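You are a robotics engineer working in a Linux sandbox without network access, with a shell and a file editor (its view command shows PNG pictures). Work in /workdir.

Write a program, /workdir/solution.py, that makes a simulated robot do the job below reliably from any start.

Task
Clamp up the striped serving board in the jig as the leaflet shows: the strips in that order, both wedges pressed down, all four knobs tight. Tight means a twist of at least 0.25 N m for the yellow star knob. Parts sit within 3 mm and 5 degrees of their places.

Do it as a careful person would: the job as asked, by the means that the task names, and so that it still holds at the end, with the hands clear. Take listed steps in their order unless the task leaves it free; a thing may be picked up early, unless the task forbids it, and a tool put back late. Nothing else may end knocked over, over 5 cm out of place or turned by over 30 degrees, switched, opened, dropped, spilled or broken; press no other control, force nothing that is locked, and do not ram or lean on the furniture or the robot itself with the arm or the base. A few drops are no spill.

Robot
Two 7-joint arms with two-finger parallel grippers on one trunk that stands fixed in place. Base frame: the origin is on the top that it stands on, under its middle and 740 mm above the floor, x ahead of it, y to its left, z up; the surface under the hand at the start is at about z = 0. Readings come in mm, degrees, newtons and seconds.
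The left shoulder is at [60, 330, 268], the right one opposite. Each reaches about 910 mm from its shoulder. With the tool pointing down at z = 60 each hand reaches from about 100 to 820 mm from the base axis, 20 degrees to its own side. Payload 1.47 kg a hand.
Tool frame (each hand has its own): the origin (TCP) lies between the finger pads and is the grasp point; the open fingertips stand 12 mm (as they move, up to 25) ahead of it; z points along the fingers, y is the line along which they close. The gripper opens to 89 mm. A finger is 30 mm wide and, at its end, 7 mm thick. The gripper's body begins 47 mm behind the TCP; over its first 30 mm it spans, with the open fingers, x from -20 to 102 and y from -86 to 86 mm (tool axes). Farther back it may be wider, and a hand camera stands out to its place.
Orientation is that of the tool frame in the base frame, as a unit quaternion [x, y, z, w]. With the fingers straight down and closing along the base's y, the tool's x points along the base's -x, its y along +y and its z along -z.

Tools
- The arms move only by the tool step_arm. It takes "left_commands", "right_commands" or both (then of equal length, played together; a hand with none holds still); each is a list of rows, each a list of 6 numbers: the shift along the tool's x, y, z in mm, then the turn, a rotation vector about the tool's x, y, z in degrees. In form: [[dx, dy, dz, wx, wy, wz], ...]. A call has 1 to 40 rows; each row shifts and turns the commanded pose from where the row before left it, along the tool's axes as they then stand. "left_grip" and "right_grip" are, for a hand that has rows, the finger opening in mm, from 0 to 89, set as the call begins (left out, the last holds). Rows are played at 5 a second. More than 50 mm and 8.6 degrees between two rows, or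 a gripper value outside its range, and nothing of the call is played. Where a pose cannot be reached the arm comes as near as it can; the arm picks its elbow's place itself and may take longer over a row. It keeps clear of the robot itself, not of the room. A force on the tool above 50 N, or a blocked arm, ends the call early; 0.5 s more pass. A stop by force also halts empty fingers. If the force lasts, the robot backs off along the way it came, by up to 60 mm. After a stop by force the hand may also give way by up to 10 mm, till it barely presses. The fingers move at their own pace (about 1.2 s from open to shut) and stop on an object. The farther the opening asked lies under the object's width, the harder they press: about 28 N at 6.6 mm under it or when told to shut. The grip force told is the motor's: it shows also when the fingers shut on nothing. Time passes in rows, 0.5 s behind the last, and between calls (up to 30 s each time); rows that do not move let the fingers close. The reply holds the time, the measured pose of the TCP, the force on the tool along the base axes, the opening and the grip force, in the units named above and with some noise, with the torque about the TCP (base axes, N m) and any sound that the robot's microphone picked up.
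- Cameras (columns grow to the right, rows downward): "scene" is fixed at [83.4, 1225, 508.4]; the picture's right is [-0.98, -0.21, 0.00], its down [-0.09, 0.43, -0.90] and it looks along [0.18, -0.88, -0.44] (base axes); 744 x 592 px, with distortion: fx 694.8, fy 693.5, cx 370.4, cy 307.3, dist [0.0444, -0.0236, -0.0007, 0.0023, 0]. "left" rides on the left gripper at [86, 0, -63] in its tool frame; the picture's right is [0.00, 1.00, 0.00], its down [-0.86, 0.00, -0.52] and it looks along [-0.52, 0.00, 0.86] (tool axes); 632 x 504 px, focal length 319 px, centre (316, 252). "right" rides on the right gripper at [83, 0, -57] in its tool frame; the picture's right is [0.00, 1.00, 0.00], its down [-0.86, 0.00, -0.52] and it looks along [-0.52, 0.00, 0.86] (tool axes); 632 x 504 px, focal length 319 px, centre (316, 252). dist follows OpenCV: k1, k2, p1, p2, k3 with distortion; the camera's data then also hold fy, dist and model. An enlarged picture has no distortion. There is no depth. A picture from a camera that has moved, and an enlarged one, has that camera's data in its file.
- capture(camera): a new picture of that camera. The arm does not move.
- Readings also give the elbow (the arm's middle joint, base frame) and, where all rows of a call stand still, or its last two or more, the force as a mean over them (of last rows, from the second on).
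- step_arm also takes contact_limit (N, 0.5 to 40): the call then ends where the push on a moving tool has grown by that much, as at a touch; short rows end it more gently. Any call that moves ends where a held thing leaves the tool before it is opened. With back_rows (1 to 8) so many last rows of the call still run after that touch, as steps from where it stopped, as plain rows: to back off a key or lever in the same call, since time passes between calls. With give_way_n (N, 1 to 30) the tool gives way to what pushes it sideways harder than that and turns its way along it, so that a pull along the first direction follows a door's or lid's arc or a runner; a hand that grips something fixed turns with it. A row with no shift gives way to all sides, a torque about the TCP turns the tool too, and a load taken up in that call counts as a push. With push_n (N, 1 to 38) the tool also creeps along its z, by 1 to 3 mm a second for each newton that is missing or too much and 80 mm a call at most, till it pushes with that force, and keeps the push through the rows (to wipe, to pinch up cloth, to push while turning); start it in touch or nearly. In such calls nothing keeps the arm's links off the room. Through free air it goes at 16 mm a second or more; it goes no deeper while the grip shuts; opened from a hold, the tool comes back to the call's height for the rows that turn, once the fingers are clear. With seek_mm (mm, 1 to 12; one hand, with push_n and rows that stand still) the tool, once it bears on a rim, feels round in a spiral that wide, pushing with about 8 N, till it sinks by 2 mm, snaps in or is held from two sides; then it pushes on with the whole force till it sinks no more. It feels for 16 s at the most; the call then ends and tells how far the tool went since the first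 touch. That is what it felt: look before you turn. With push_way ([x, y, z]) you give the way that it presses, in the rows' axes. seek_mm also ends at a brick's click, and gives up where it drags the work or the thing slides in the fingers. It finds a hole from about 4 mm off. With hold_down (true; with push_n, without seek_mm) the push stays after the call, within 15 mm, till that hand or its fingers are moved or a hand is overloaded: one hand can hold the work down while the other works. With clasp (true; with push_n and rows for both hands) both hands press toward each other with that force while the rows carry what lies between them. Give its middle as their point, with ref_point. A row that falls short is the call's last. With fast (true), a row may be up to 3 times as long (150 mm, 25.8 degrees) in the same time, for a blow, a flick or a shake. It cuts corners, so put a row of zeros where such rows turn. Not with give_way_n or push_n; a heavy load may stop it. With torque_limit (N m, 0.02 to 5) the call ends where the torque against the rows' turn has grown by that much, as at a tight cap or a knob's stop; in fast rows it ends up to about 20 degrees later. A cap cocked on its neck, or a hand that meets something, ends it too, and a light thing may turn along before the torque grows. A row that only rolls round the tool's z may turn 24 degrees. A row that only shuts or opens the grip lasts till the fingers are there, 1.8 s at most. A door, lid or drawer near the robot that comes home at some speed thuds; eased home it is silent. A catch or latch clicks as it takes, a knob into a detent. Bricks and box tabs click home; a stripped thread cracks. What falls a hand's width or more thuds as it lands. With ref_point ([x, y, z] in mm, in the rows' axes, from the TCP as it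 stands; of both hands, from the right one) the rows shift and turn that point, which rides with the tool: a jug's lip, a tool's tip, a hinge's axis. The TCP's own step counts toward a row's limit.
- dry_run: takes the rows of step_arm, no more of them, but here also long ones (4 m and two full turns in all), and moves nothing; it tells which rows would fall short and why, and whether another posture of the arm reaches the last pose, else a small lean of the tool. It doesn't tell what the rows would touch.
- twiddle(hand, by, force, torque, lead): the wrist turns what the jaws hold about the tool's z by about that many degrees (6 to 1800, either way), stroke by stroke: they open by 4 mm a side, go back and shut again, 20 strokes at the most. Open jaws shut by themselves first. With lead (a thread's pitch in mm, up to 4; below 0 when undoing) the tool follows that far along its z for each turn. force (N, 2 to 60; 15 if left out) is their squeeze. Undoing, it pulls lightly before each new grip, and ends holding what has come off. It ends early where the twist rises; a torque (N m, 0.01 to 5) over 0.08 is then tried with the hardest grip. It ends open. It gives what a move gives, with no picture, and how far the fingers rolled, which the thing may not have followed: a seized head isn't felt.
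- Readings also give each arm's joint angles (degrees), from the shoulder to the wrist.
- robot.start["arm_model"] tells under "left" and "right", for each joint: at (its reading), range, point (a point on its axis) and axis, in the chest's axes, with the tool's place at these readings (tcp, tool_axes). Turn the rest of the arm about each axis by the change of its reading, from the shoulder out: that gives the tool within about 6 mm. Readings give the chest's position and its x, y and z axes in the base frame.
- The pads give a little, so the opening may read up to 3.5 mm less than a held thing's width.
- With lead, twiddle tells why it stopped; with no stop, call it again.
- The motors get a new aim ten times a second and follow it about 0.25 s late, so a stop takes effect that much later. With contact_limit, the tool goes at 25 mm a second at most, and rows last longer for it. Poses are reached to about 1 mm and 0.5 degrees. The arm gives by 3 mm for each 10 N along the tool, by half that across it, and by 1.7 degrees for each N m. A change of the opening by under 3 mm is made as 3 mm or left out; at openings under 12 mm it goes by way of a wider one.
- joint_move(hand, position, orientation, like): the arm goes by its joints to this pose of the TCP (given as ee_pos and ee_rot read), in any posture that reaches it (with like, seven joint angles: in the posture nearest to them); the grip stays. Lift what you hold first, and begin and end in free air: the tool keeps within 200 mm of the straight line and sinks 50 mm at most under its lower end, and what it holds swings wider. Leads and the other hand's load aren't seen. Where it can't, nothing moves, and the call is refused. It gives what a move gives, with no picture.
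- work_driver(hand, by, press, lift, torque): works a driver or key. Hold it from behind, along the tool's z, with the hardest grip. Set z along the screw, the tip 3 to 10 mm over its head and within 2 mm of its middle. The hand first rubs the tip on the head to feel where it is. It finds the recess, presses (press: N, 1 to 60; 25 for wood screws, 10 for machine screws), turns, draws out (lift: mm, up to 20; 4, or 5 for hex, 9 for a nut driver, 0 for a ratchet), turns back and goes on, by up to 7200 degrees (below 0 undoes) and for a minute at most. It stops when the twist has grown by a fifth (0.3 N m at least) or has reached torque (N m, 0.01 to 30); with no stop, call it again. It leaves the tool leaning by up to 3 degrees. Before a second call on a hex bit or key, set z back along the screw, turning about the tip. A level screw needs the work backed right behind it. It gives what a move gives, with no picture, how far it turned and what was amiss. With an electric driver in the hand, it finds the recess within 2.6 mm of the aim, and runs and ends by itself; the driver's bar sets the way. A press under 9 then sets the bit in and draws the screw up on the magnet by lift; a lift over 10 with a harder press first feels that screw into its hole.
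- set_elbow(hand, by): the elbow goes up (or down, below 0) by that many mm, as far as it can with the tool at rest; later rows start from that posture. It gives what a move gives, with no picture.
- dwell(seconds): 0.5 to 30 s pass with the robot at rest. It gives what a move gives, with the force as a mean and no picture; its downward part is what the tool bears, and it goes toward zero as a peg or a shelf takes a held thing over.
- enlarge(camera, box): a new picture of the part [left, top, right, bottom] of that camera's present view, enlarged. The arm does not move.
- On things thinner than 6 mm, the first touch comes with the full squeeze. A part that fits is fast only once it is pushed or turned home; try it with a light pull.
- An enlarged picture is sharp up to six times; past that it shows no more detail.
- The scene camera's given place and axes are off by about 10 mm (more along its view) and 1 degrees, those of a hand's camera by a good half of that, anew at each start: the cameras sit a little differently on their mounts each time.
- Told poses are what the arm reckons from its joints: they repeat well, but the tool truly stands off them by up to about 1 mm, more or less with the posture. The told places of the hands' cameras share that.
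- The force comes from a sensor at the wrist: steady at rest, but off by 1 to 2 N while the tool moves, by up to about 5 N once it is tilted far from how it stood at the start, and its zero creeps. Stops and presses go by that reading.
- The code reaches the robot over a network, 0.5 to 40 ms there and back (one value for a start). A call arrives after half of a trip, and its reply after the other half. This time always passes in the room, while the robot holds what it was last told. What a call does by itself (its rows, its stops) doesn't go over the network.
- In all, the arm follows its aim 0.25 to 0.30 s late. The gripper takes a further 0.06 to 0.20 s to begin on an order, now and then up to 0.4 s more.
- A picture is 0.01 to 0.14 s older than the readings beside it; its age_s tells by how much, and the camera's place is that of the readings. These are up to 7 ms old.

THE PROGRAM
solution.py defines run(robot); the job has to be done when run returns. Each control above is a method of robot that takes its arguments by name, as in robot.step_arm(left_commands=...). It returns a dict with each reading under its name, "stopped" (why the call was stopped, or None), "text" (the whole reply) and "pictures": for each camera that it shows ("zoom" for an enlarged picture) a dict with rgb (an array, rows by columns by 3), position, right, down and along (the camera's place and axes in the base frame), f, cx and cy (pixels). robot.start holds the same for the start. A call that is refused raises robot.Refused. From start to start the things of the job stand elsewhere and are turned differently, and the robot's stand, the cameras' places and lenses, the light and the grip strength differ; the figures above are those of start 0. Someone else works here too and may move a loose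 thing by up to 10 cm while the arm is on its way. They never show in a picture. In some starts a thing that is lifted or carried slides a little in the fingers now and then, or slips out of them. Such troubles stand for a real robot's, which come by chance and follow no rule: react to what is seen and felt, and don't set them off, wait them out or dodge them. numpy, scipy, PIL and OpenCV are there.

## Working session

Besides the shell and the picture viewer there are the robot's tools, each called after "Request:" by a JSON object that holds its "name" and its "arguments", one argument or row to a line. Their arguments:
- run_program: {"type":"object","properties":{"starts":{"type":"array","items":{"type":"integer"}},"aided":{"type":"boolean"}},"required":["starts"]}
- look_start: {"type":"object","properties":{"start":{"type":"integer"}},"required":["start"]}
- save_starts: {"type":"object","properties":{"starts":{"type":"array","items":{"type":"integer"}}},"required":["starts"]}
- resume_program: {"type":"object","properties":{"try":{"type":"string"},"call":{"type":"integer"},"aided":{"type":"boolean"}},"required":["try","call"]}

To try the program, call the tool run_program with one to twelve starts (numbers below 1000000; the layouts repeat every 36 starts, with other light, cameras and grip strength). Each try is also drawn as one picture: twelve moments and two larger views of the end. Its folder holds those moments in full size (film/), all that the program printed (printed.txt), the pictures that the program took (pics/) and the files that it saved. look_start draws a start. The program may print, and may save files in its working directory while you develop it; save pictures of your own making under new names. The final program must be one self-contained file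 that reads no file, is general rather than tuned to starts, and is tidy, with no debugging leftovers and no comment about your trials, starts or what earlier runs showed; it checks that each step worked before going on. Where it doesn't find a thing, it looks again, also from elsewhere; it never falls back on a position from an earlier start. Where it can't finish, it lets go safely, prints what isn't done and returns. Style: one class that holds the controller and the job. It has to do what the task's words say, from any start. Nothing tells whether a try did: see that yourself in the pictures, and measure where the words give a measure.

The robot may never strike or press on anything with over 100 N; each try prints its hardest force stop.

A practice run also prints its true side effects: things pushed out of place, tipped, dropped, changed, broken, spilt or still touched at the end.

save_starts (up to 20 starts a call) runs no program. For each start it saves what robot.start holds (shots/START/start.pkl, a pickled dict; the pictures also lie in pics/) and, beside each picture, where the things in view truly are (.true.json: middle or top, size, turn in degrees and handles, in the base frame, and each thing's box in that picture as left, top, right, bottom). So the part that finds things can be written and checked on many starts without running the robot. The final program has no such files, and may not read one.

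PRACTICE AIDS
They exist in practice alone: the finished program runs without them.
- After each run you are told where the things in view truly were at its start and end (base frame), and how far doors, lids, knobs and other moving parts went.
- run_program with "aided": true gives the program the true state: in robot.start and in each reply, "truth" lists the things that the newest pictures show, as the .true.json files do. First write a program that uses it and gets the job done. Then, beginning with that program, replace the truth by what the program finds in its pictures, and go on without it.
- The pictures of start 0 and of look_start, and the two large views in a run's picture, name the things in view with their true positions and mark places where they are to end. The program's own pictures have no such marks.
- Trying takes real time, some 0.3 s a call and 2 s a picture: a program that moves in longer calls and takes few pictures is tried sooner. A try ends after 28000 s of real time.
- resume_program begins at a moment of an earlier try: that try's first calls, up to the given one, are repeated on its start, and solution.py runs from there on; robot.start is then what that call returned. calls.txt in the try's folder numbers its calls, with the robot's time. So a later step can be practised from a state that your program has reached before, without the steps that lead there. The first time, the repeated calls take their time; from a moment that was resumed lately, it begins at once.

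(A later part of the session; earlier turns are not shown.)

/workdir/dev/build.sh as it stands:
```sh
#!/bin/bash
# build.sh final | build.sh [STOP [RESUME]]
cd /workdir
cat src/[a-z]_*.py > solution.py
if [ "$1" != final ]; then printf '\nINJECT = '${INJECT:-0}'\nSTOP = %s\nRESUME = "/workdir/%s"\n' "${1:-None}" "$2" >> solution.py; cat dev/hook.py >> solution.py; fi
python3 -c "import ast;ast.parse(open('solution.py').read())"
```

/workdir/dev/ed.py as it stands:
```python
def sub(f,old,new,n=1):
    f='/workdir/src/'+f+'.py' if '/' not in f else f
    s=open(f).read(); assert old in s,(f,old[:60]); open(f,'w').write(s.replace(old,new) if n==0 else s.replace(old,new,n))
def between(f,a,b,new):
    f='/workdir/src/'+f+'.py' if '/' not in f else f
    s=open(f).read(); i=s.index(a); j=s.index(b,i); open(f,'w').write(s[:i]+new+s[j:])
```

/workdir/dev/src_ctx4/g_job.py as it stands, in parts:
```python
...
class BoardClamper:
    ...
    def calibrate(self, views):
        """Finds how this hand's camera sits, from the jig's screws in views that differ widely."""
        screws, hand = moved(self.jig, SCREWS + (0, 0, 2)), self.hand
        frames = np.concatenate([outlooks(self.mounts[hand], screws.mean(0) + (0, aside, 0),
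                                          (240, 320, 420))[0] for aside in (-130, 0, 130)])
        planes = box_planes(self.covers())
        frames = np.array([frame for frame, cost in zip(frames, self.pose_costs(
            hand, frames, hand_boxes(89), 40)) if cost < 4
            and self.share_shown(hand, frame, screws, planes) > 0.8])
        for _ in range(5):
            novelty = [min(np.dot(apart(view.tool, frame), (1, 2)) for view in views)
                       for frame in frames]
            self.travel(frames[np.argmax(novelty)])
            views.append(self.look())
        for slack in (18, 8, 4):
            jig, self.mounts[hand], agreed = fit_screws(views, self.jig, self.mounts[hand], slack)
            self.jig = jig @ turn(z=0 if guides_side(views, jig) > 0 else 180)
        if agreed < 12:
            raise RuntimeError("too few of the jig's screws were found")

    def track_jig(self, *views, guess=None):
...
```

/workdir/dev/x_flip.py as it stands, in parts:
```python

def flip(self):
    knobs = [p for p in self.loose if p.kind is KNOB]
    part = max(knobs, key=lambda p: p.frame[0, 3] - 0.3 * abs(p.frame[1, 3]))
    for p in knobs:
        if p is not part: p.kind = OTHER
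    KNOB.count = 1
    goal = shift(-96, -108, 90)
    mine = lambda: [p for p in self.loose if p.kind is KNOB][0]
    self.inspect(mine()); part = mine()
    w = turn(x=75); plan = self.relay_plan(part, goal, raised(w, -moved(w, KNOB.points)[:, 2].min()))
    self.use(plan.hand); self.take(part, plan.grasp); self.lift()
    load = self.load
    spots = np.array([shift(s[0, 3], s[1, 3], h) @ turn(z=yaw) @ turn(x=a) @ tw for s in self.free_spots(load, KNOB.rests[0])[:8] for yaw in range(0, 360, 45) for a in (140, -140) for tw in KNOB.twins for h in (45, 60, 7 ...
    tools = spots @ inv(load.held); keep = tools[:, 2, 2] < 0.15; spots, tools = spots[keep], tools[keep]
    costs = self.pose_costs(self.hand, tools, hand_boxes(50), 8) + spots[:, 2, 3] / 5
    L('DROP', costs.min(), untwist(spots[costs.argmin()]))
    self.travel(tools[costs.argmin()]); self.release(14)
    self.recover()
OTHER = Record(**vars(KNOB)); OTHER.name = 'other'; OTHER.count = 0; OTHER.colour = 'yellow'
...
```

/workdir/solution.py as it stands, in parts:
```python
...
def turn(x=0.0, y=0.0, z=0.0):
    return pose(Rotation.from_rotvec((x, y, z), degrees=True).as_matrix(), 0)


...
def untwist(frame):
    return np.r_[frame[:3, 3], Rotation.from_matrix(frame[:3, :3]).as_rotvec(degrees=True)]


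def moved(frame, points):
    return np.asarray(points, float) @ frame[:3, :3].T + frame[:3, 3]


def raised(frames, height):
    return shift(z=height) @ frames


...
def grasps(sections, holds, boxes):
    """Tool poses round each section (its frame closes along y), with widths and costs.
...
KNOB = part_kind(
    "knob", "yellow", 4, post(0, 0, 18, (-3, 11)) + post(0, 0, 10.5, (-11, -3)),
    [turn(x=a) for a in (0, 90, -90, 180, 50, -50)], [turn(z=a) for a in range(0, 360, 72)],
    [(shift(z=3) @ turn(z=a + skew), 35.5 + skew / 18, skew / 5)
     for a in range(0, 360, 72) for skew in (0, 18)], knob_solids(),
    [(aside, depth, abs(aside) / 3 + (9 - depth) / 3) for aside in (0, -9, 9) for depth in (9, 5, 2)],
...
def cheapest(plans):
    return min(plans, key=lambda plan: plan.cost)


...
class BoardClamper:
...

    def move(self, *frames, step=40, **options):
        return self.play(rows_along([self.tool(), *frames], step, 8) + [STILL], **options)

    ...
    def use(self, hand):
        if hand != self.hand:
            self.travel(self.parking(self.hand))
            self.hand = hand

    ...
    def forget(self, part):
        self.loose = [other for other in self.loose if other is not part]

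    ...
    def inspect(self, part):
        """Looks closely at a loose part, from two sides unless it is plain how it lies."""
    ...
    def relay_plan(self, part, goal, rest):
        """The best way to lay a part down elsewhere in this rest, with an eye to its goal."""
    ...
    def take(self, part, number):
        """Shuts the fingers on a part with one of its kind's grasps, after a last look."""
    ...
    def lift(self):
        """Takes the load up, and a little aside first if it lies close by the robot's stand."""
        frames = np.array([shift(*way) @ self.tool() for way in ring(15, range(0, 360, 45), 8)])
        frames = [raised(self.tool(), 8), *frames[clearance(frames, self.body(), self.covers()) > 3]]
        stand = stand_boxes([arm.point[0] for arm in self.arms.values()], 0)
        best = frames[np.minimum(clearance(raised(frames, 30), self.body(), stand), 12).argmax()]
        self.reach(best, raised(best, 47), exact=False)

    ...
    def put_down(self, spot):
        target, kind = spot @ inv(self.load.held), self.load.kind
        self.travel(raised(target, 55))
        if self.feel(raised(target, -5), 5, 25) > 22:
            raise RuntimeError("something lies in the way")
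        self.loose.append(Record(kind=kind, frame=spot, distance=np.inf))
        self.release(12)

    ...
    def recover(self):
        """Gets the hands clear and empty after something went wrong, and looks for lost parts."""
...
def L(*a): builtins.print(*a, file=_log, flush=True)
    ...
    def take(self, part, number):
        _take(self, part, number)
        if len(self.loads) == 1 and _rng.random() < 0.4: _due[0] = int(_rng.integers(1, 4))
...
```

View /workdir/runs/035_start22/film.png

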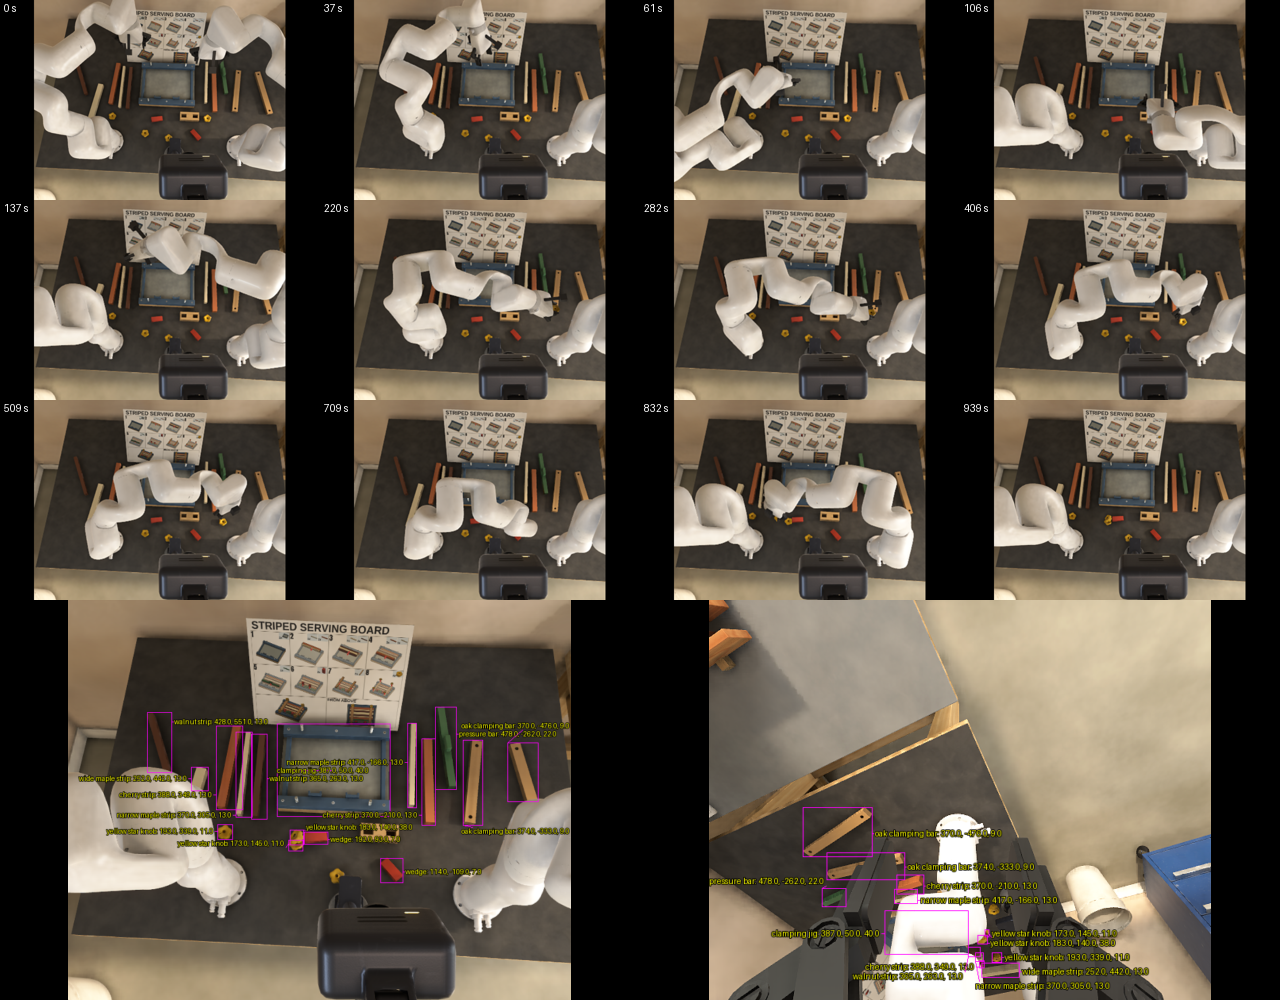

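```bash
cd /workdir; python3 - <<'E'
exec(open('/workdir/dev/ed.py').read())
sub('g_job','def move(self, *frames, step=40,','def move(self, *frames, step=25,')
between('/workdir/dev/x_flip.py',"    self.inspect(mine()); part = mine()","    self.recover()",'''    for _ in range(5):
        self.inspect(mine()); part = mine(); up = part.frame[2, 2]; L('PART', untwist(part.frame), '%.2f %.2f' % (up, part.score))
        if up < -0.9: break
        ang = 90 if up > 0.4 else 165
        plan = cheapest([self.relay_plan(part, goal, raised(w, 4 - moved(w, KNOB.points)[:, 2].min())) for w in (turn(x=ang), turn(x=-ang))])
        if np.isinf(plan.cost): plan = self.relay_plan(part, goal, KNOB.landings[0 if up > 0.4 else 3])
        if np.isinf(plan.cost): L('NO PLAN'); return
        L('RELAY', plan.cost, untwist(plan.spot), untwist(KNOB.grasps.frame[plan.grasp]))
        self.use(plan.hand); self.take(part, plan.grasp); self.lift(); self.put_down(plan.spot)
    self.forget(mine())
''')
sub('/workdir/dev/x_flip.py',"def flip(self):\n","def flip(self):\n    if KNOB.count == 1: return\n")
E
dev/build.sh; cat dev/x_flip.py >> solution.py
```

```text
(no output)
```

Request:
{"name": "run_program", "arguments": {
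  "starts": [0,22,4],
  "aided": true
}}

```text
start 0: the program ran to its end; ended at 493 s after 222 calls; force stops 0; side effects: none; picture: runs/036_start0/film.png
truly, at the start (base frame, mm): clamping jig middle [387.0, 200.0, 40.0], turned -90.0 degrees; cherry strip middle [368.0, 503.0, 13.0], turned 4.0 degrees; narrow maple strip middle [416.0, 10.0, 13.0], turned -1.0 degrees; walnut strip middle [483.0, 406.0, 13.0], turned 0.0 degrees; wide maple strip middle [432.0, 579.0, 13.0], turned -9.0 degrees; walnut strip middle [274.0, 700.0, 13.0], turned -20.0 degrees; narrow maple strip middle [357.0, 449.0, 13.0], turned 0.0 degrees; cherry strip middle [412.0, -58.0, 13.0], turned -2.0 degrees; pressure bar middle [389.0, -115.0, 22.0], turned 5.0 degrees; wedge middle [163.0, 21.0, 7.0], turned 20.0 degrees; oak clamping bar middle [347.0, -175.0, 9.0], turned 89.0 degrees; wedge middle [104.0, -1.0, 7.0], turned -24.0 degrees; oak clamping bar middle [449.0, -289.0, 9.0], turned -112.0 degrees; yellow star knob middle [140.0, 117.0, 11.0], turned 166.0 degrees; yellow star knob middle [212.0, 339.0, 11.0], turned -106.0 degrees; yellow star knob middle [215.0, -39.0, 11.0], turned 39.0 degrees
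truly, at the end (base frame, mm): clamping jig middle [387.0, 199.0, 40.0], turned -90.0 degrees; cherry strip middle [368.0, 503.0, 13.0], turned 4.0 degrees; narrow maple strip middle [416.0, 10.0, 13.0], turned -1.0 degrees; walnut strip middle [483.0, 406.0, 13.0], turned 0.0 degrees; wide maple strip middle [432.0, 579.0, 13.0], turned -9.0 degrees; walnut strip middle [274.0, 700.0, 13.0], turned -20.0 degrees; narrow maple strip middle [357.0, 449.0, 13.0], turned 0.0 degrees; cherry strip middle [412.0, -58.0, 13.0], turned -2.0 degrees; pressure bar middle [389.0, -115.0, 22.0], turned 5.0 degrees; wedge middle [163.0, 21.0, 7.0], turned 20.0 degrees; oak clamping bar middle [347.0, -175.0, 9.0], turned 89.0 degrees; wedge middle [104.0, -1.0, 7.0], turned -24.0 degrees; oak clamping bar middle [449.0, -289.0, 9.0], turned -112.0 degrees; yellow star knob middle [140.0, 117.0, 11.0], turned 166.0 degrees; yellow star knob middle [212.0, 339.0, 11.0], turned -106.0 degrees; yellow star knob middle [87.0, 217.0, 11.0], turned -177.0 degrees

start 22: the program ran to its end; ended at 450 s after 224 calls; force stops 0; side effects: none; picture: runs/036_start22/film.png
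truly, at the start (base frame, mm): clamping jig middle [387.0, 50.0, 40.0], turned -90.0 degrees; cherry strip middle [388.0, 349.0, 13.0], turned -4.0 degrees; narrow maple strip middle [417.0, -166.0, 13.0], turned -2.0 degrees; walnut strip middle [365.0, 263.0, 13.0], turned 0.0 degrees; wide maple strip middle [252.0, 442.0, 13.0], turned -8.0 degrees; walnut strip middle [428.0, 551.0, 13.0], turned 24.0 degrees; narrow maple strip middle [370.0, 305.0, 13.0], turned 0.0 degrees; cherry strip middle [370.0, -210.0, 13.0], turned 0.0 degrees; pressure bar middle [478.0, -262.0, 22.0], turned 6.0 degrees; wedge middle [190.0, 98.0, 7.0], turned -169.0 degrees; oak clamping bar middle [374.0, -333.0, 9.0], turned -98.0 degrees; wedge middle [114.0, -109.0, 7.0], turned -49.0 degrees; oak clamping bar middle [370.0, -476.0, 9.0], turned 101.0 degrees; yellow star knob middle [109.0, 155.0, 11.0], turned 91.0 degrees; yellow star knob middle [193.0, 339.0, 11.0], turned 121.0 degrees; yellow star knob middle [205.0, -170.0, 11.0], turned 52.0 degrees
truly, at the end (base frame, mm): clamping jig middle [387.0, 50.0, 40.0], turned -90.0 degrees; cherry strip middle [388.0, 349.0, 13.0], turned -4.0 degrees; narrow maple strip middle [417.0, -166.0, 13.0], turned -2.0 degrees; walnut strip middle [365.0, 263.0, 13.0], turned 0.0 degrees; wide maple strip middle [252.0, 442.0, 13.0], turned -8.0 degrees; walnut strip middle [428.0, 551.0, 13.0], turned 24.0 degrees; narrow maple strip middle [370.0, 305.0, 13.0], turned 0.0 degrees; cherry strip middle [370.0, -210.0, 13.0], turned 0.0 degrees; pressure bar middle [478.0, -262.0, 22.0], turned 6.0 degrees; wedge middle [190.0, 98.0, 7.0], turned -169.0 degrees; oak clamping bar middle [374.0, -333.0, 9.0], turned -98.0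 degrees; wedge middle [114.0, -109.0, 7.0], turned -49.0 degrees; oak clamping bar middle [370.0, -476.0, 9.0], turned 101.0 degrees; yellow star knob middle [109.0, 155.0, 11.0], turned 91.0 degrees; yellow star knob middle [193.0, 339.0, 11.0], turned 121.0 degrees; yellow star knob middle [279.0, 147.0, 88.0], turned -72.0 degrees

start 4: the program ran to its end; ended at 458 s after 207 calls; force stops 0; side effects: none; picture: runs/036_start4/film.png
truly, at the start (base frame, mm): clamping jig middle [426.0, 217.0, 40.0], turned -9.0 degrees; cherry strip middle [215.0, 582.0, 13.0], turned 175.0 degrees; narrow maple strip middle [370.0, 40.0, 13.0], turned 0.0 degrees; walnut strip middle [469.0, 422.0, 13.0], turned 10.0 degrees; wide maple strip middle [401.0, 653.0, 13.0], turned 1.0 degrees; walnut strip middle [414.0, 702.0, 13.0], turned -177.0 degrees; narrow maple strip middle [285.0, 486.0, 13.0], turned -1.0 degrees; cherry strip middle [430.0, -6.0, 13.0], turned -1.0 degrees; pressure bar middle [342.0, -71.0, 22.0], turned 10.0 degrees; wedge middle [133.0, 47.0, 7.0], turned 112.0 degrees; oak clamping bar middle [398.0, -149.0, 9.0], turned -87.0 degrees; wedge middle [87.0, 180.0, 7.0], turned -135.0 degrees; oak clamping bar middle [392.0, -249.0, 9.0], turned -91.0 degrees; yellow star knob middle [186.0, 244.0, 11.0], turned -121.0 degrees; yellow star knob middle [273.0, 411.0, 11.0], turned -127.0 degrees; yellow star knob middle [169.0, 349.0, 11.0], turned 59.0 degrees
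truly, at the end (base frame, mm): clamping jig middle [426.0, 217.0, 40.0], turned -9.0 degrees; cherry strip middle [215.0, 582.0, 13.0], turned 175.0 degrees; narrow maple strip middle [370.0, 40.0, 13.0], turned 0.0 degrees; walnut strip middle [469.0, 422.0, 13.0], turned 10.0 degrees; wide maple strip middle [401.0, 653.0, 13.0], turned 1.0 degrees; walnut strip middle [414.0, 702.0, 13.0], turned -177.0 degrees; narrow maple strip middle [285.0, 486.0, 13.0], turned -1.0 degrees; cherry strip middle [430.0, -6.0, 13.0], turned -1.0 degrees; pressure bar middle [342.0, -71.0, 22.0], turned 10.0 degrees; wedge middle [133.0, 47.0, 7.0], turned 112.0 degrees; oak clamping bar middle [398.0, -149.0, 9.0], turned -87.0 degrees; wedge middle [87.0, 180.0, 7.0], turned -135.0 degrees; oak clamping bar middle [392.0, -249.0, 9.0], turned -91.0 degrees; yellow star knob middle [186.0, 244.0, 11.0], turned -121.0 degrees; yellow star knob middle [314.0, 125.0, 88.0], turned 153.0 degrees; yellow star knob middle [51.0, 109.0, 11.0], turned 16.0 degrees
```

```bash
cd /workdir; for s in 0 22 4; do echo "== $s"; n=$(grep -n "==== flip" runs/036_start$s/log.txt | cut -d: -f1); tail -n +$n runs/036_start$s/log.txt | grep "PART\|RELAY\|PLAN\|plan\|inspect \|====\|##\|grip<take.*: 2\|^   take\|put_down 14\|roll<start" | sed 's/^   inspect.*knob/ inspect .. knob/; s/step //; s/  */ /g; s/, /,/g; s/\(knob([^)]*)\).*/\1/' | grep -v "join\|reach" | cut -c1-170; done
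```

```text
== 0
==== flip (<<run_path>.BoardClamper object at 0x7f1da8d01160>,) call 71
 inspect .. knob(215,-39,11)
PART [ 215.1 -38.8 11.1 -0. -0. -178.2] 1.00 0.95
RELAY 4.814453925792429 [190. 200.1 11. 0. 0. 120. ] [ -0. -0. 18.3 0. 180. 0. ]
85 174/143 r grip<take 1 {'right_grip': 27.5} p [215.1,-38.6,29.6] F [-0.2,-0.5,-0.2] T0.07,-0.03,0.01 o 35.5 q [ 60 0 1 157 0 23 60] 
 take [ -0.3 -0. 18.8 -0. -179.9 -0. ]
89 183/151 r feel<put_down 14 {'contact_limit': 5} p [190.0,201.4,29.4] F [0.0,-0.5,0.1] T0.04,0.01,0.00 o 35.5 q [ 75 30 0 110 0 39 136] stopped in row 14 (right hand): 
93 188/155 r grip<look_at<inspect 1 {'right_grip': 89.0} p [181.6,213.3,85.7] F [0.0,-0.5,-0.5] T0.07,0.00,0.00 o 88.8 q [ 73 22 2 114 10 36 127] 
 inspect .. knob(190,202,11)
PART [189.9 202.1 11.1 -0. 0. 48.5] 1.00 0.97
RELAY 5.063016324845887 [190. 200.1 11. 0. 0. 84. ] [ 0. -0. 18.3 105.8 -145.6 -0. ]
103 215/182 r grip<take 1 {'right_grip': 27.5} p [190.3,201.7,29.0] F [-0.2,-0.6,-0.4] T0.07,-0.02,0.00 o 35.5 q [ 77 30 0 110 0 38 135] 
 take [ -0.3 -0. 18.2 -105.7 145.5 -0.1]
107 223/189 r feel<put_down 14 {'contact_limit': 5} p [189.8,200.0,29.1] F [0.1,-0.4,0.0] T0.08,0.00,0.00 o 35.5 q [ 75 30 0 110 -1 38 100] stopped in row 14 (right hand)
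111 229/193 r grip<look_at<inspect 1 {'right_grip': 89.0} p [172.4,169.1,78.4] F [0.0,-0.4,-0.6] T0.07,0.00,0.00 o 88.8 q [ 75 17 2 123 -4 34 20] 
 inspect .. knob(190,200,11)
PART [190. 200.3 10.9 -0. -0. 156.6] 1.00 0.97
RELAY 5.060749124057494 [190. 200.1 11. 0. 0. 90. ] [ 0. -0. 18.3 55.6 -171.2 -0. ]
121 259/222 r grip<take 1 {'right_grip': 27.5} p [190.2,199.6,28.9] F [0.1,-0.4,-0.1] T0.04,0.01,0.01 o 35.5 q [ 76 30 0 110 0 39 63] 
 take [ -0.2 -0. 18.3 55.6 -171. -0.1]
125 268/230 r feel<put_down 14 {'contact_limit': 5} p [190.1,200.4,29.0] F [0.3,-0.4,-0.2] T0.10,0.05,0.01 o 35.5 q [ 75 30 0 110 0 38 130] stopped in row 13 (right hand)
129 273/233 r grip<look_at<inspect 1 {'right_grip': 89.0} p [181.8,213.8,85.1] F [0.3,-0.5,-0.6] T0.09,0.05,0.01 o 88.8 q [ 72 22 3 114 9 36 128] 
 inspect .. knob(190,201,11)
PART [ 190.3 200.8 11.4 -0. 0. -125.3] 1.00 0.95
RELAY 5.053885608655489 [ 190. 200.1 11. -0. -0. -126. ] [ -0. 0. 18.3 145.6 105.8 0. ]
139 306/265 r grip<take 1 {'right_grip': 27.5} p [190.2,200.0,29.2] F [0.2,-0.3,-0.4] T0.04,0.03,0.01 o 35.5 q [ 77 30 -1 110 0 38 129] 
 take [ -0.5 -0. 18.1 145.5 105.7 0.3]
142 313/270 r feel<put_down 14 {'contact_limit': 5} p [190.7,199.1,29.2] F [0.1,-0.4,-0.2] T0.06,0.01,0.00 o 35.5 q [ 77 30 -1 110 0 38 129] stopped in row 13 (right hand
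146 318/274 r grip<look_at<inspect 1 {'right_grip': 89.0} p [181.6,214.0,85.1] F [0.2,-0.5,-0.8] T0.09,0.04,0.00 o 88.8 q [ 73 22 2 114 10 36 127] 
 inspect .. knob(191,199,11)
PART [190.8 199.3 11.3 0. 0. -53.3] 1.00 0.96
RELAY 5.046374873801598 [190. 200.1 11. 0. 0. -54. ] [ 0. 0. 18.3 180. 0. 0. ]
156 350/308 r grip<take 1 {'right_grip': 27.5} p [190.6,198.9,29.6] F [0.3,-0.3,-0.4] T0.04,0.04,0.01 o 35.5 q [ 75 30 0 110 0 39 129] 
 take [ 0.1 -0. 18.7 -180. 0. 0.3]
159 357/315 r feel<put_down 14 {'contact_limit': 5} p [190.1,200.7,29.5] F [0.2,0.0,-0.1] T0.02,0.02,0.01 o 35.5 q [ 75 30 0 110 0 39 130] stopped in row 13 (right hand):
==== knob ((-96,-108),) call 168
 plan ('knob',array([190.1,200.3,11. ]),'right',1.5,'direct',array([ -0. ,0. ,18.3,145.6,105.8,0. ]))
 inspect .. knob(211,262,11)
 plan ('knob',array([211.5,262.1,11. ]),'left',inf,'direct',array([ 0. ,0. ,18.3,180. ,0. ,0. ]))
 inspect .. knob(211,262,11)
 plan ('knob',array([210.6,261.7,11. ]),'right',6.9,array([190. ,200.1,11. ]),array([ -1.5,-4.8,21.6,-98.4,135.4,13. ]))
184 414/377 r grip<take<fetch<start_knob 1 {'right_grip': 27.5} p [210.0,256.1,31.6] F [0.0,-0.3,-0.6] T0.07,-0.01,0.01 o 35.5 q [ 79 33 -4 109 15 22 151] 
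 take [ 0.4 -0. 21.5 98.4 -135.4 -12.9]
 plan ('knob',array([190. ,200.1,11. ]),'right',1.5,'direct',array([ 0. ,0. ,18.3,145.6,-105.8,-0. ]))
 inspect .. knob(191,201,11)
 plan ('knob',array([190.6,201.4,11.1]),'right',1.5,'direct',array([ 0. ,0. ,18.3,180. ,0. ,0. ]))
202 455/416 r grip<take<fetch<start_knob 1 {'right_grip': 27.5} p [191.0,201.3,28.8] F [0.1,-0.1,-1.0] T0.00,0.02,0.01 o 35.5 q [ 75 31 0 109 0 39 130] 
 take [ -0.2 -0. 18. -180. -0. -0.3]
212 476/439 r roll<start_knob 8 {'push_n': 5} p [277.8,297.5,107.3] F [-0.9,3.8,2.2] T-0.01,0.31,0.05 o 35.5 q [ 87 48 -26 69 22 66 132] 
==== Standing back () call 214
== 22
==== flip (<<run_path>.BoardClamper object at 0x7f2e03495160>,) call 76
 inspect .. knob(156,-241,11)
PART [ 156.2 -241.2 11. 0. -0. 51.9] 1.00 0.78
RELAY 7.660276248697959 [ 190. 200.5 11. -0. -0. -150. ] [ 7.8 5.7 19.7 157.4 51.2 -42.2]
98 192/157 l grip<take 1 {'left_grip': 27.5} p [156.1,-232.1,30.0] F [1.1,1.2,1.6] T-0.02,0.11,-0.07 o 35.9 q [ 64 30 20 127 37 -6 129] 
 take [ 1.8 -0. 21.7 -157.6 -51.2 41.9]
104 204/170 l feel<put_down 14 {'contact_limit': 5} p [186.6,191.6,30.2] F [-0.6,-0.9,-0.3] T0.12,-0.09,-0.02 o 35.9 q [ 65 -11 2 168 -28 47 -22] stopped in row 13 (left 
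108 212/176 l grip<look_at<inspect 1 {'left_grip': 89.0} p [166.3,160.5,82.5] F [-0.6,-0.9,-0.6] T0.16,-0.09,0.01 o 88.9 q [ 68 -30 3 170 -15 54 142] 
 inspect .. knob(191,201,11)
PART [190.6 201.1 11.3 0. 0. 139.6] 1.00 0.94
RELAY 4.5058538713340575 [190. 200.5 11. 0. 0. 90. ] [ 0. 0. 18.3 145.6 -105.8 -0. ]
126 253/210 r grip<take 1 {'right_grip': 27.5} p [191.0,201.0,29.5] F [0.1,0.3,0.4] T-0.04,0.01,0.00 o 35.6 q [ 73 30 2 109 -2 39 10] 
 take [ -0. -0. 18.7 145.5 -105.7 -0.4]
130 261/217 r feel<put_down 14 {'contact_limit': 5} p [191.0,200.3,29.7] F [0.1,0.0,0.7] T-0.03,0.02,0.00 o 35.6 q [ 74 30 1 110 0 39 58] stopped in row 13 (right hand): 
135 268/221 r grip<look_at<inspect 1 {'right_grip': 89.0} p [162.5,160.9,72.4] F [0.0,0.2,0.1] T-0.02,0.01,0.00 o 88.9 q [ 77 12 0 136 -27 12 43] 
 inspect .. knob(190,200,11)
PART [190.4 200.3 11.3 0. 0. 89.5] 1.00 0.89
RELAY 3.8339412910219175 [190. 200.5 11. 0. 0. 102. ] [ 0. 0. 18.3 145.6 -105.8 -0. ]
145 293/249 r grip<take 1 {'right_grip': 27.5} p [190.8,200.2,29.0] F [0.0,0.0,0.5] T0.00,0.00,0.01 o 35.6 q [ 74 30 1 110 -1 39 59] 
 take [ -0.1 -0. 18.1 145.6 -105.8 -0.1]
149 301/255 r feel<put_down 14 {'contact_limit': 5} p [190.8,201.1,28.9] F [-0.2,0.0,0.7] T-0.03,-0.01,0.01 o 35.6 q [ 74 30 1 110 -1 39 47] stopped in row 14 (right hand
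154 307/259 r grip<look_at<inspect 1 {'right_grip': 89.0} p [161.6,160.3,72.5] F [0.1,0.1,0.0] T0.01,0.02,0.01 o 88.9 q [ 77 12 0 137 -25 12 41] 
 inspect .. knob(191,201,11)
PART [190.5 201.4 11.5 0. 0.1 29.6] 1.00 0.93
RELAY 3.8298922089082494 [190. 200.5 11. 0. 0. -42. ] [ -0. 0. 18.3 171.2 55.6 0. ]
164 333/287 r grip<take 1 {'right_grip': 27.5} p [191.1,201.4,29.6] F [0.2,0.3,0.3] T-0.04,0.04,0.01 o 35.6 q [ 74 30 2 110 -1 39 11] 
 take [ -0.3 -0. 18.5 -171.2 -55.6 0.1]
168 342/297 r feel<put_down 14 {'contact_limit': 5} p [190.6,200.7,29.6] F [-0.1,0.1,0.8] T-0.03,-0.01,0.01 o 35.6 q [ 75 30 0 110 0 39 82] stopped in row 14 (right hand)
173 349/302 r grip<look_at<inspect 1 {'right_grip': 89.0} p [162.8,159.8,72.2] F [0.1,0.2,-0.1] T-0.02,0.01,0.00 o 88.9 q [ 76 12 0 137 -26 12 42] 
 inspect .. knob(190,201,12)
PART [189.9 201.1 11.5 0. 0. 30.4] 1.00 0.93
RELAY 3.840625025783921 [190. 200.5 11. 0. 0. -42. ] [ -0. 0. 18.3 171.2 55.6 0. ]
183 375/333 r grip<take 1 {'right_grip': 27.5} p [190.9,201.0,29.4] F [-0.2,0.1,0.7] T0.00,-0.01,0.00 o 35.6 q [ 73 30 2 110 -2 39 11] 
 take [ -0.4 -0. 18.3 171.2 55.6 0.1]
187 384/342 r feel<put_down 14 {'contact_limit': 5} p [190.7,200.4,29.2] F [0.2,0.3,0.7] T-0.01,0.01,0.00 o 35.6 q [ 75 30 0 110 0 38 82] stopped in row 13 (right hand): 
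==== knob ((-96,-108),) call 196
 plan ('knob',array([189.9,200.8,11. ]),'right',0.3,'direct',array([ 0. ,-0. ,18.3,55.6,-171.2,-0. ]))
 inspect .. knob(190,201,11)
 plan ('knob',array([190. ,200.5,11.4]),'right',0.3,'direct',array([ 0. ,0. ,18.3,180. ,0. ,0. ]))
207 417/374 r grip<take<fetch<start_knob 1 {'right_grip': 27.5} p [190.7,200.9,29.5] F [-0.1,0.1,0.5] T-0.01,-0.01,0.00 o 35.6 q [ 74 30 1 110 -1 39 47] 
 take [ -0.6 -0. 18.5 -180. -0. -0. ]
214 431/392 r roll<start_knob 12 {'push_n': 5} p [278.8,145.8,103.8] F [-1.9,-2.4,4.1] T-0.02,0.03,0.05 o 35.6 q [ 91 21 -28 113 13 48 127] 
==== Standing back () call 216
== 4
==== flip (<<run_path>.BoardClamper object at 0x7f227add5160>,) call 77
 inspect .. knob(274,411,11)
PART [274.2 411. 11.3 0. -0. 16.1] 1.00 0.95
RELAY 4.883090330339329 [ 190. -22.9 11. -0. -0. -102. ] [ 5. 0. 21.6 178.5 0. -23.5]
96 184/144 l grip<take 1 {'left_grip': 27.5} p [279.6,411.7,32.0] F [0.5,0.0,0.5] T0.01,0.07,-0.02 o 35.6 q [-19 -8 0 163 -1 40 -2] 
 take [ -0.1 -0. 21.7 -178.5 -0. 23.3]
103 197/158 l feel<put_down 14 {'contact_limit': 5} p [189.3,-28.0,32.0] F [0.1,-0.2,0.6] T0.06,0.04,0.00 o 35.6 q [ 62 13 10 135 -13 45 -18] stopped in row 13 (left hand
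108 205/162 l grip<look_at<inspect 1 {'left_grip': 89.0} p [229.6,7.8,77.4] F [0.4,0.1,0.1] T-0.01,0.06,-0.01 o 88.8 q [ 51 -1 2 147 31 40 -121] 
 inspect .. knob(190,-22,11)
PART [ 190.5 -22.1 11.3 -0. 0. -174.4] 1.00 0.95
RELAY 3.0086252324100218 [ 190. -22.9 11. -0. -0. -174. ] [ 0. 0. 18.3 171.2 -55.6 -0. ]
118 236/194 l grip<take 1 {'left_grip': 27.5} p [190.9,-21.5,29.5] F [0.2,-0.1,0.0] T0.01,0.04,-0.01 o 35.6 q [ 55 6 13 148 -3 25 -138] 
 take [ -0. -0. 18.4 -171.2 55.6 -0.2]
121 242/200 l feel<put_down 14 {'contact_limit': 5} p [190.5,-23.6,29.6] F [0.4,0.3,0.5] T-0.04,0.04,-0.01 o 35.6 q [ 54 6 14 148 -3 24 -137] stopped in row 12 (left hand
125 247/203 l grip<look_at<inspect 1 {'left_grip': 89.0} p [240.1,-16.1,77.9] F [0.5,-0.4,0.1] T0.06,0.07,-0.04 o 88.4 q [ 52 7 2 134 20 51 -139] 
 inspect .. knob(190,-24,11)
PART [ 189.7 -23.8 11.1 0. -0. -173.8] 1.00 0.96
RELAY 3.008625231046527 [ 190. -22.9 11. -0. -0. -174. ] [ 0. 0. 18.3 171.2 -55.6 -0. ]
135 286/241 l grip<take 1 {'left_grip': 27.5} p [190.4,-23.1,29.5] F [0.4,0.1,0.5] T0.01,0.06,0.00 o 35.6 q [ 70 6 0 148 0 25 -140] 
 take [ 0.2 -0. 18.6 -171.2 55.6 -0. ]
138 293/248 l feel<put_down 14 {'contact_limit': 5} p [190.6,-23.2,29.5] F [0.0,-0.2,0.1] T0.02,0.01,-0.01 o 35.6 q [ 69 6 0 148 0 25 -140] stopped in row 13 (left hand):
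142 298/251 l grip<look_at<inspect 1 {'left_grip': 89.0} p [240.1,-16.1,77.8] F [0.5,-0.5,-0.1] T0.07,0.07,-0.03 o 88.8 q [ 52 7 2 134 20 51 -139] 
 inspect .. knob(190,-23,11)
PART [ 189.9 -23.3 11.3 -0. -0. -173.8] 1.00 0.96
RELAY 3.008625502142576 [ 190. -22.9 11. -0. -0. -174. ] [ 0. 0. 18.3 180. 0. 0. ]
152 335/288 l grip<take 1 {'left_grip': 27.5} p [190.0,-22.7,29.6] F [0.5,-0.2,-0.1] T0.04,0.07,-0.01 o 35.6 q [ 69 6 0 148 0 25 -104] 
 take [ -0.1 -0. 18.5 -180. -0. -0.2]
155 342/295 l feel<put_down 14 {'contact_limit': 5} p [190.3,-23.5,29.6] F [0.3,0.0,0.4] T0.04,0.06,-0.01 o 35.6 q [ 68 6 1 148 0 25 -104] stopped in row 13 (left hand): 
159 348/299 l grip<look_at<inspect 1 {'left_grip': 89.0} p [240.0,-16.8,77.9] F [0.2,0.0,0.0] T0.00,0.03,0.00 o 88.8 q [ 53 7 1 134 20 51 -139] 
 inspect .. knob(190,-24,11)
PART [ 190.3 -24. 11. 0. -0. -101.4] 1.00 0.95
RELAY 3.0086266336573093 [190. -22.9 11. 0. 0. 114. ] [ -0. 0. 18.3 171.2 55.6 0. ]
169 383/338 l grip<take 1 {'left_grip': 27.5} p [190.8,-24.1,28.6] F [0.2,0.3,-0.2] T-0.02,0.04,0.00 o 35.6 q [ 65 6 4 148 -1 25 5] 
 take [ -0.5 -0. 17.8 -171.2 -55.6 0. ]
173 394/349 l feel<put_down 14 {'contact_limit': 5} p [190.0,-22.7,28.7] F [0.4,0.0,0.4] T0.04,0.04,-0.01 o 35.6 q [ 65 6 3 148 0 24 -139] stopped in row 13 (left hand): 
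==== knob ((-96,-108),) call 180
 plan ('knob',array([189.9,-24.2,11. ]),'left',0.0,'direct',array([ -0. ,0. ,18.3,171.2,55.6,0. ]))
 inspect .. knob(190,-24,11)
 plan ('knob',array([190.2,-23.8,11.2]),'left',0.0,'direct',array([ 0. ,0. ,18.3,171.2,-55.6,-0. ]))
191 430/384 l grip<take<fetch<start_knob 1 {'left_grip': 27.5} p [190.5,-22.8,29.7] F [0.4,-0.2,0.3] T0.04,0.06,-0.01 o 35.6 q [ 64 6 4 148 -2 25 77] 
 take [ -0.2 -0. 18.7 -171.1 55.6 -0.5]
198 444/403 l roll<start_knob 12 {'push_n': 5} p [314.5,125.2,107.0] F [-1.4,0.1,3.6] T0.05,0.06,0.03 o 35.6 q [ 65 -17 -28 155 -12 41 -122] 
==== Standing back () call 200
```

```bash
cd /workdir && wc -l src/*.py && cat dev/build.sh
```

```text
  123 src/a_geometry.py
  110 src/b_robot.py
  142 src/c_things.py
  210 src/d_views.py
  200 src/e_parts.py
   82 src/f_plans.py
  974 src/g_job.py
 1841 total
#!/bin/bash
# build.sh final | build.sh [STOP [RESUME]]
cd /workdir
cat src/[a-z]_*.py > solution.py
if [ "$1" != final ]; then printf '\nINJECT = '${INJECT:-0}'\nSTOP = %s\nRESUME = "/workdir/%s"\n' "${1:-None}" "$2" >> solution.py; cat dev/hook.py >> solution.py; fi
python3 -c "import ast;ast.parse(open('solution.py').read())"
```

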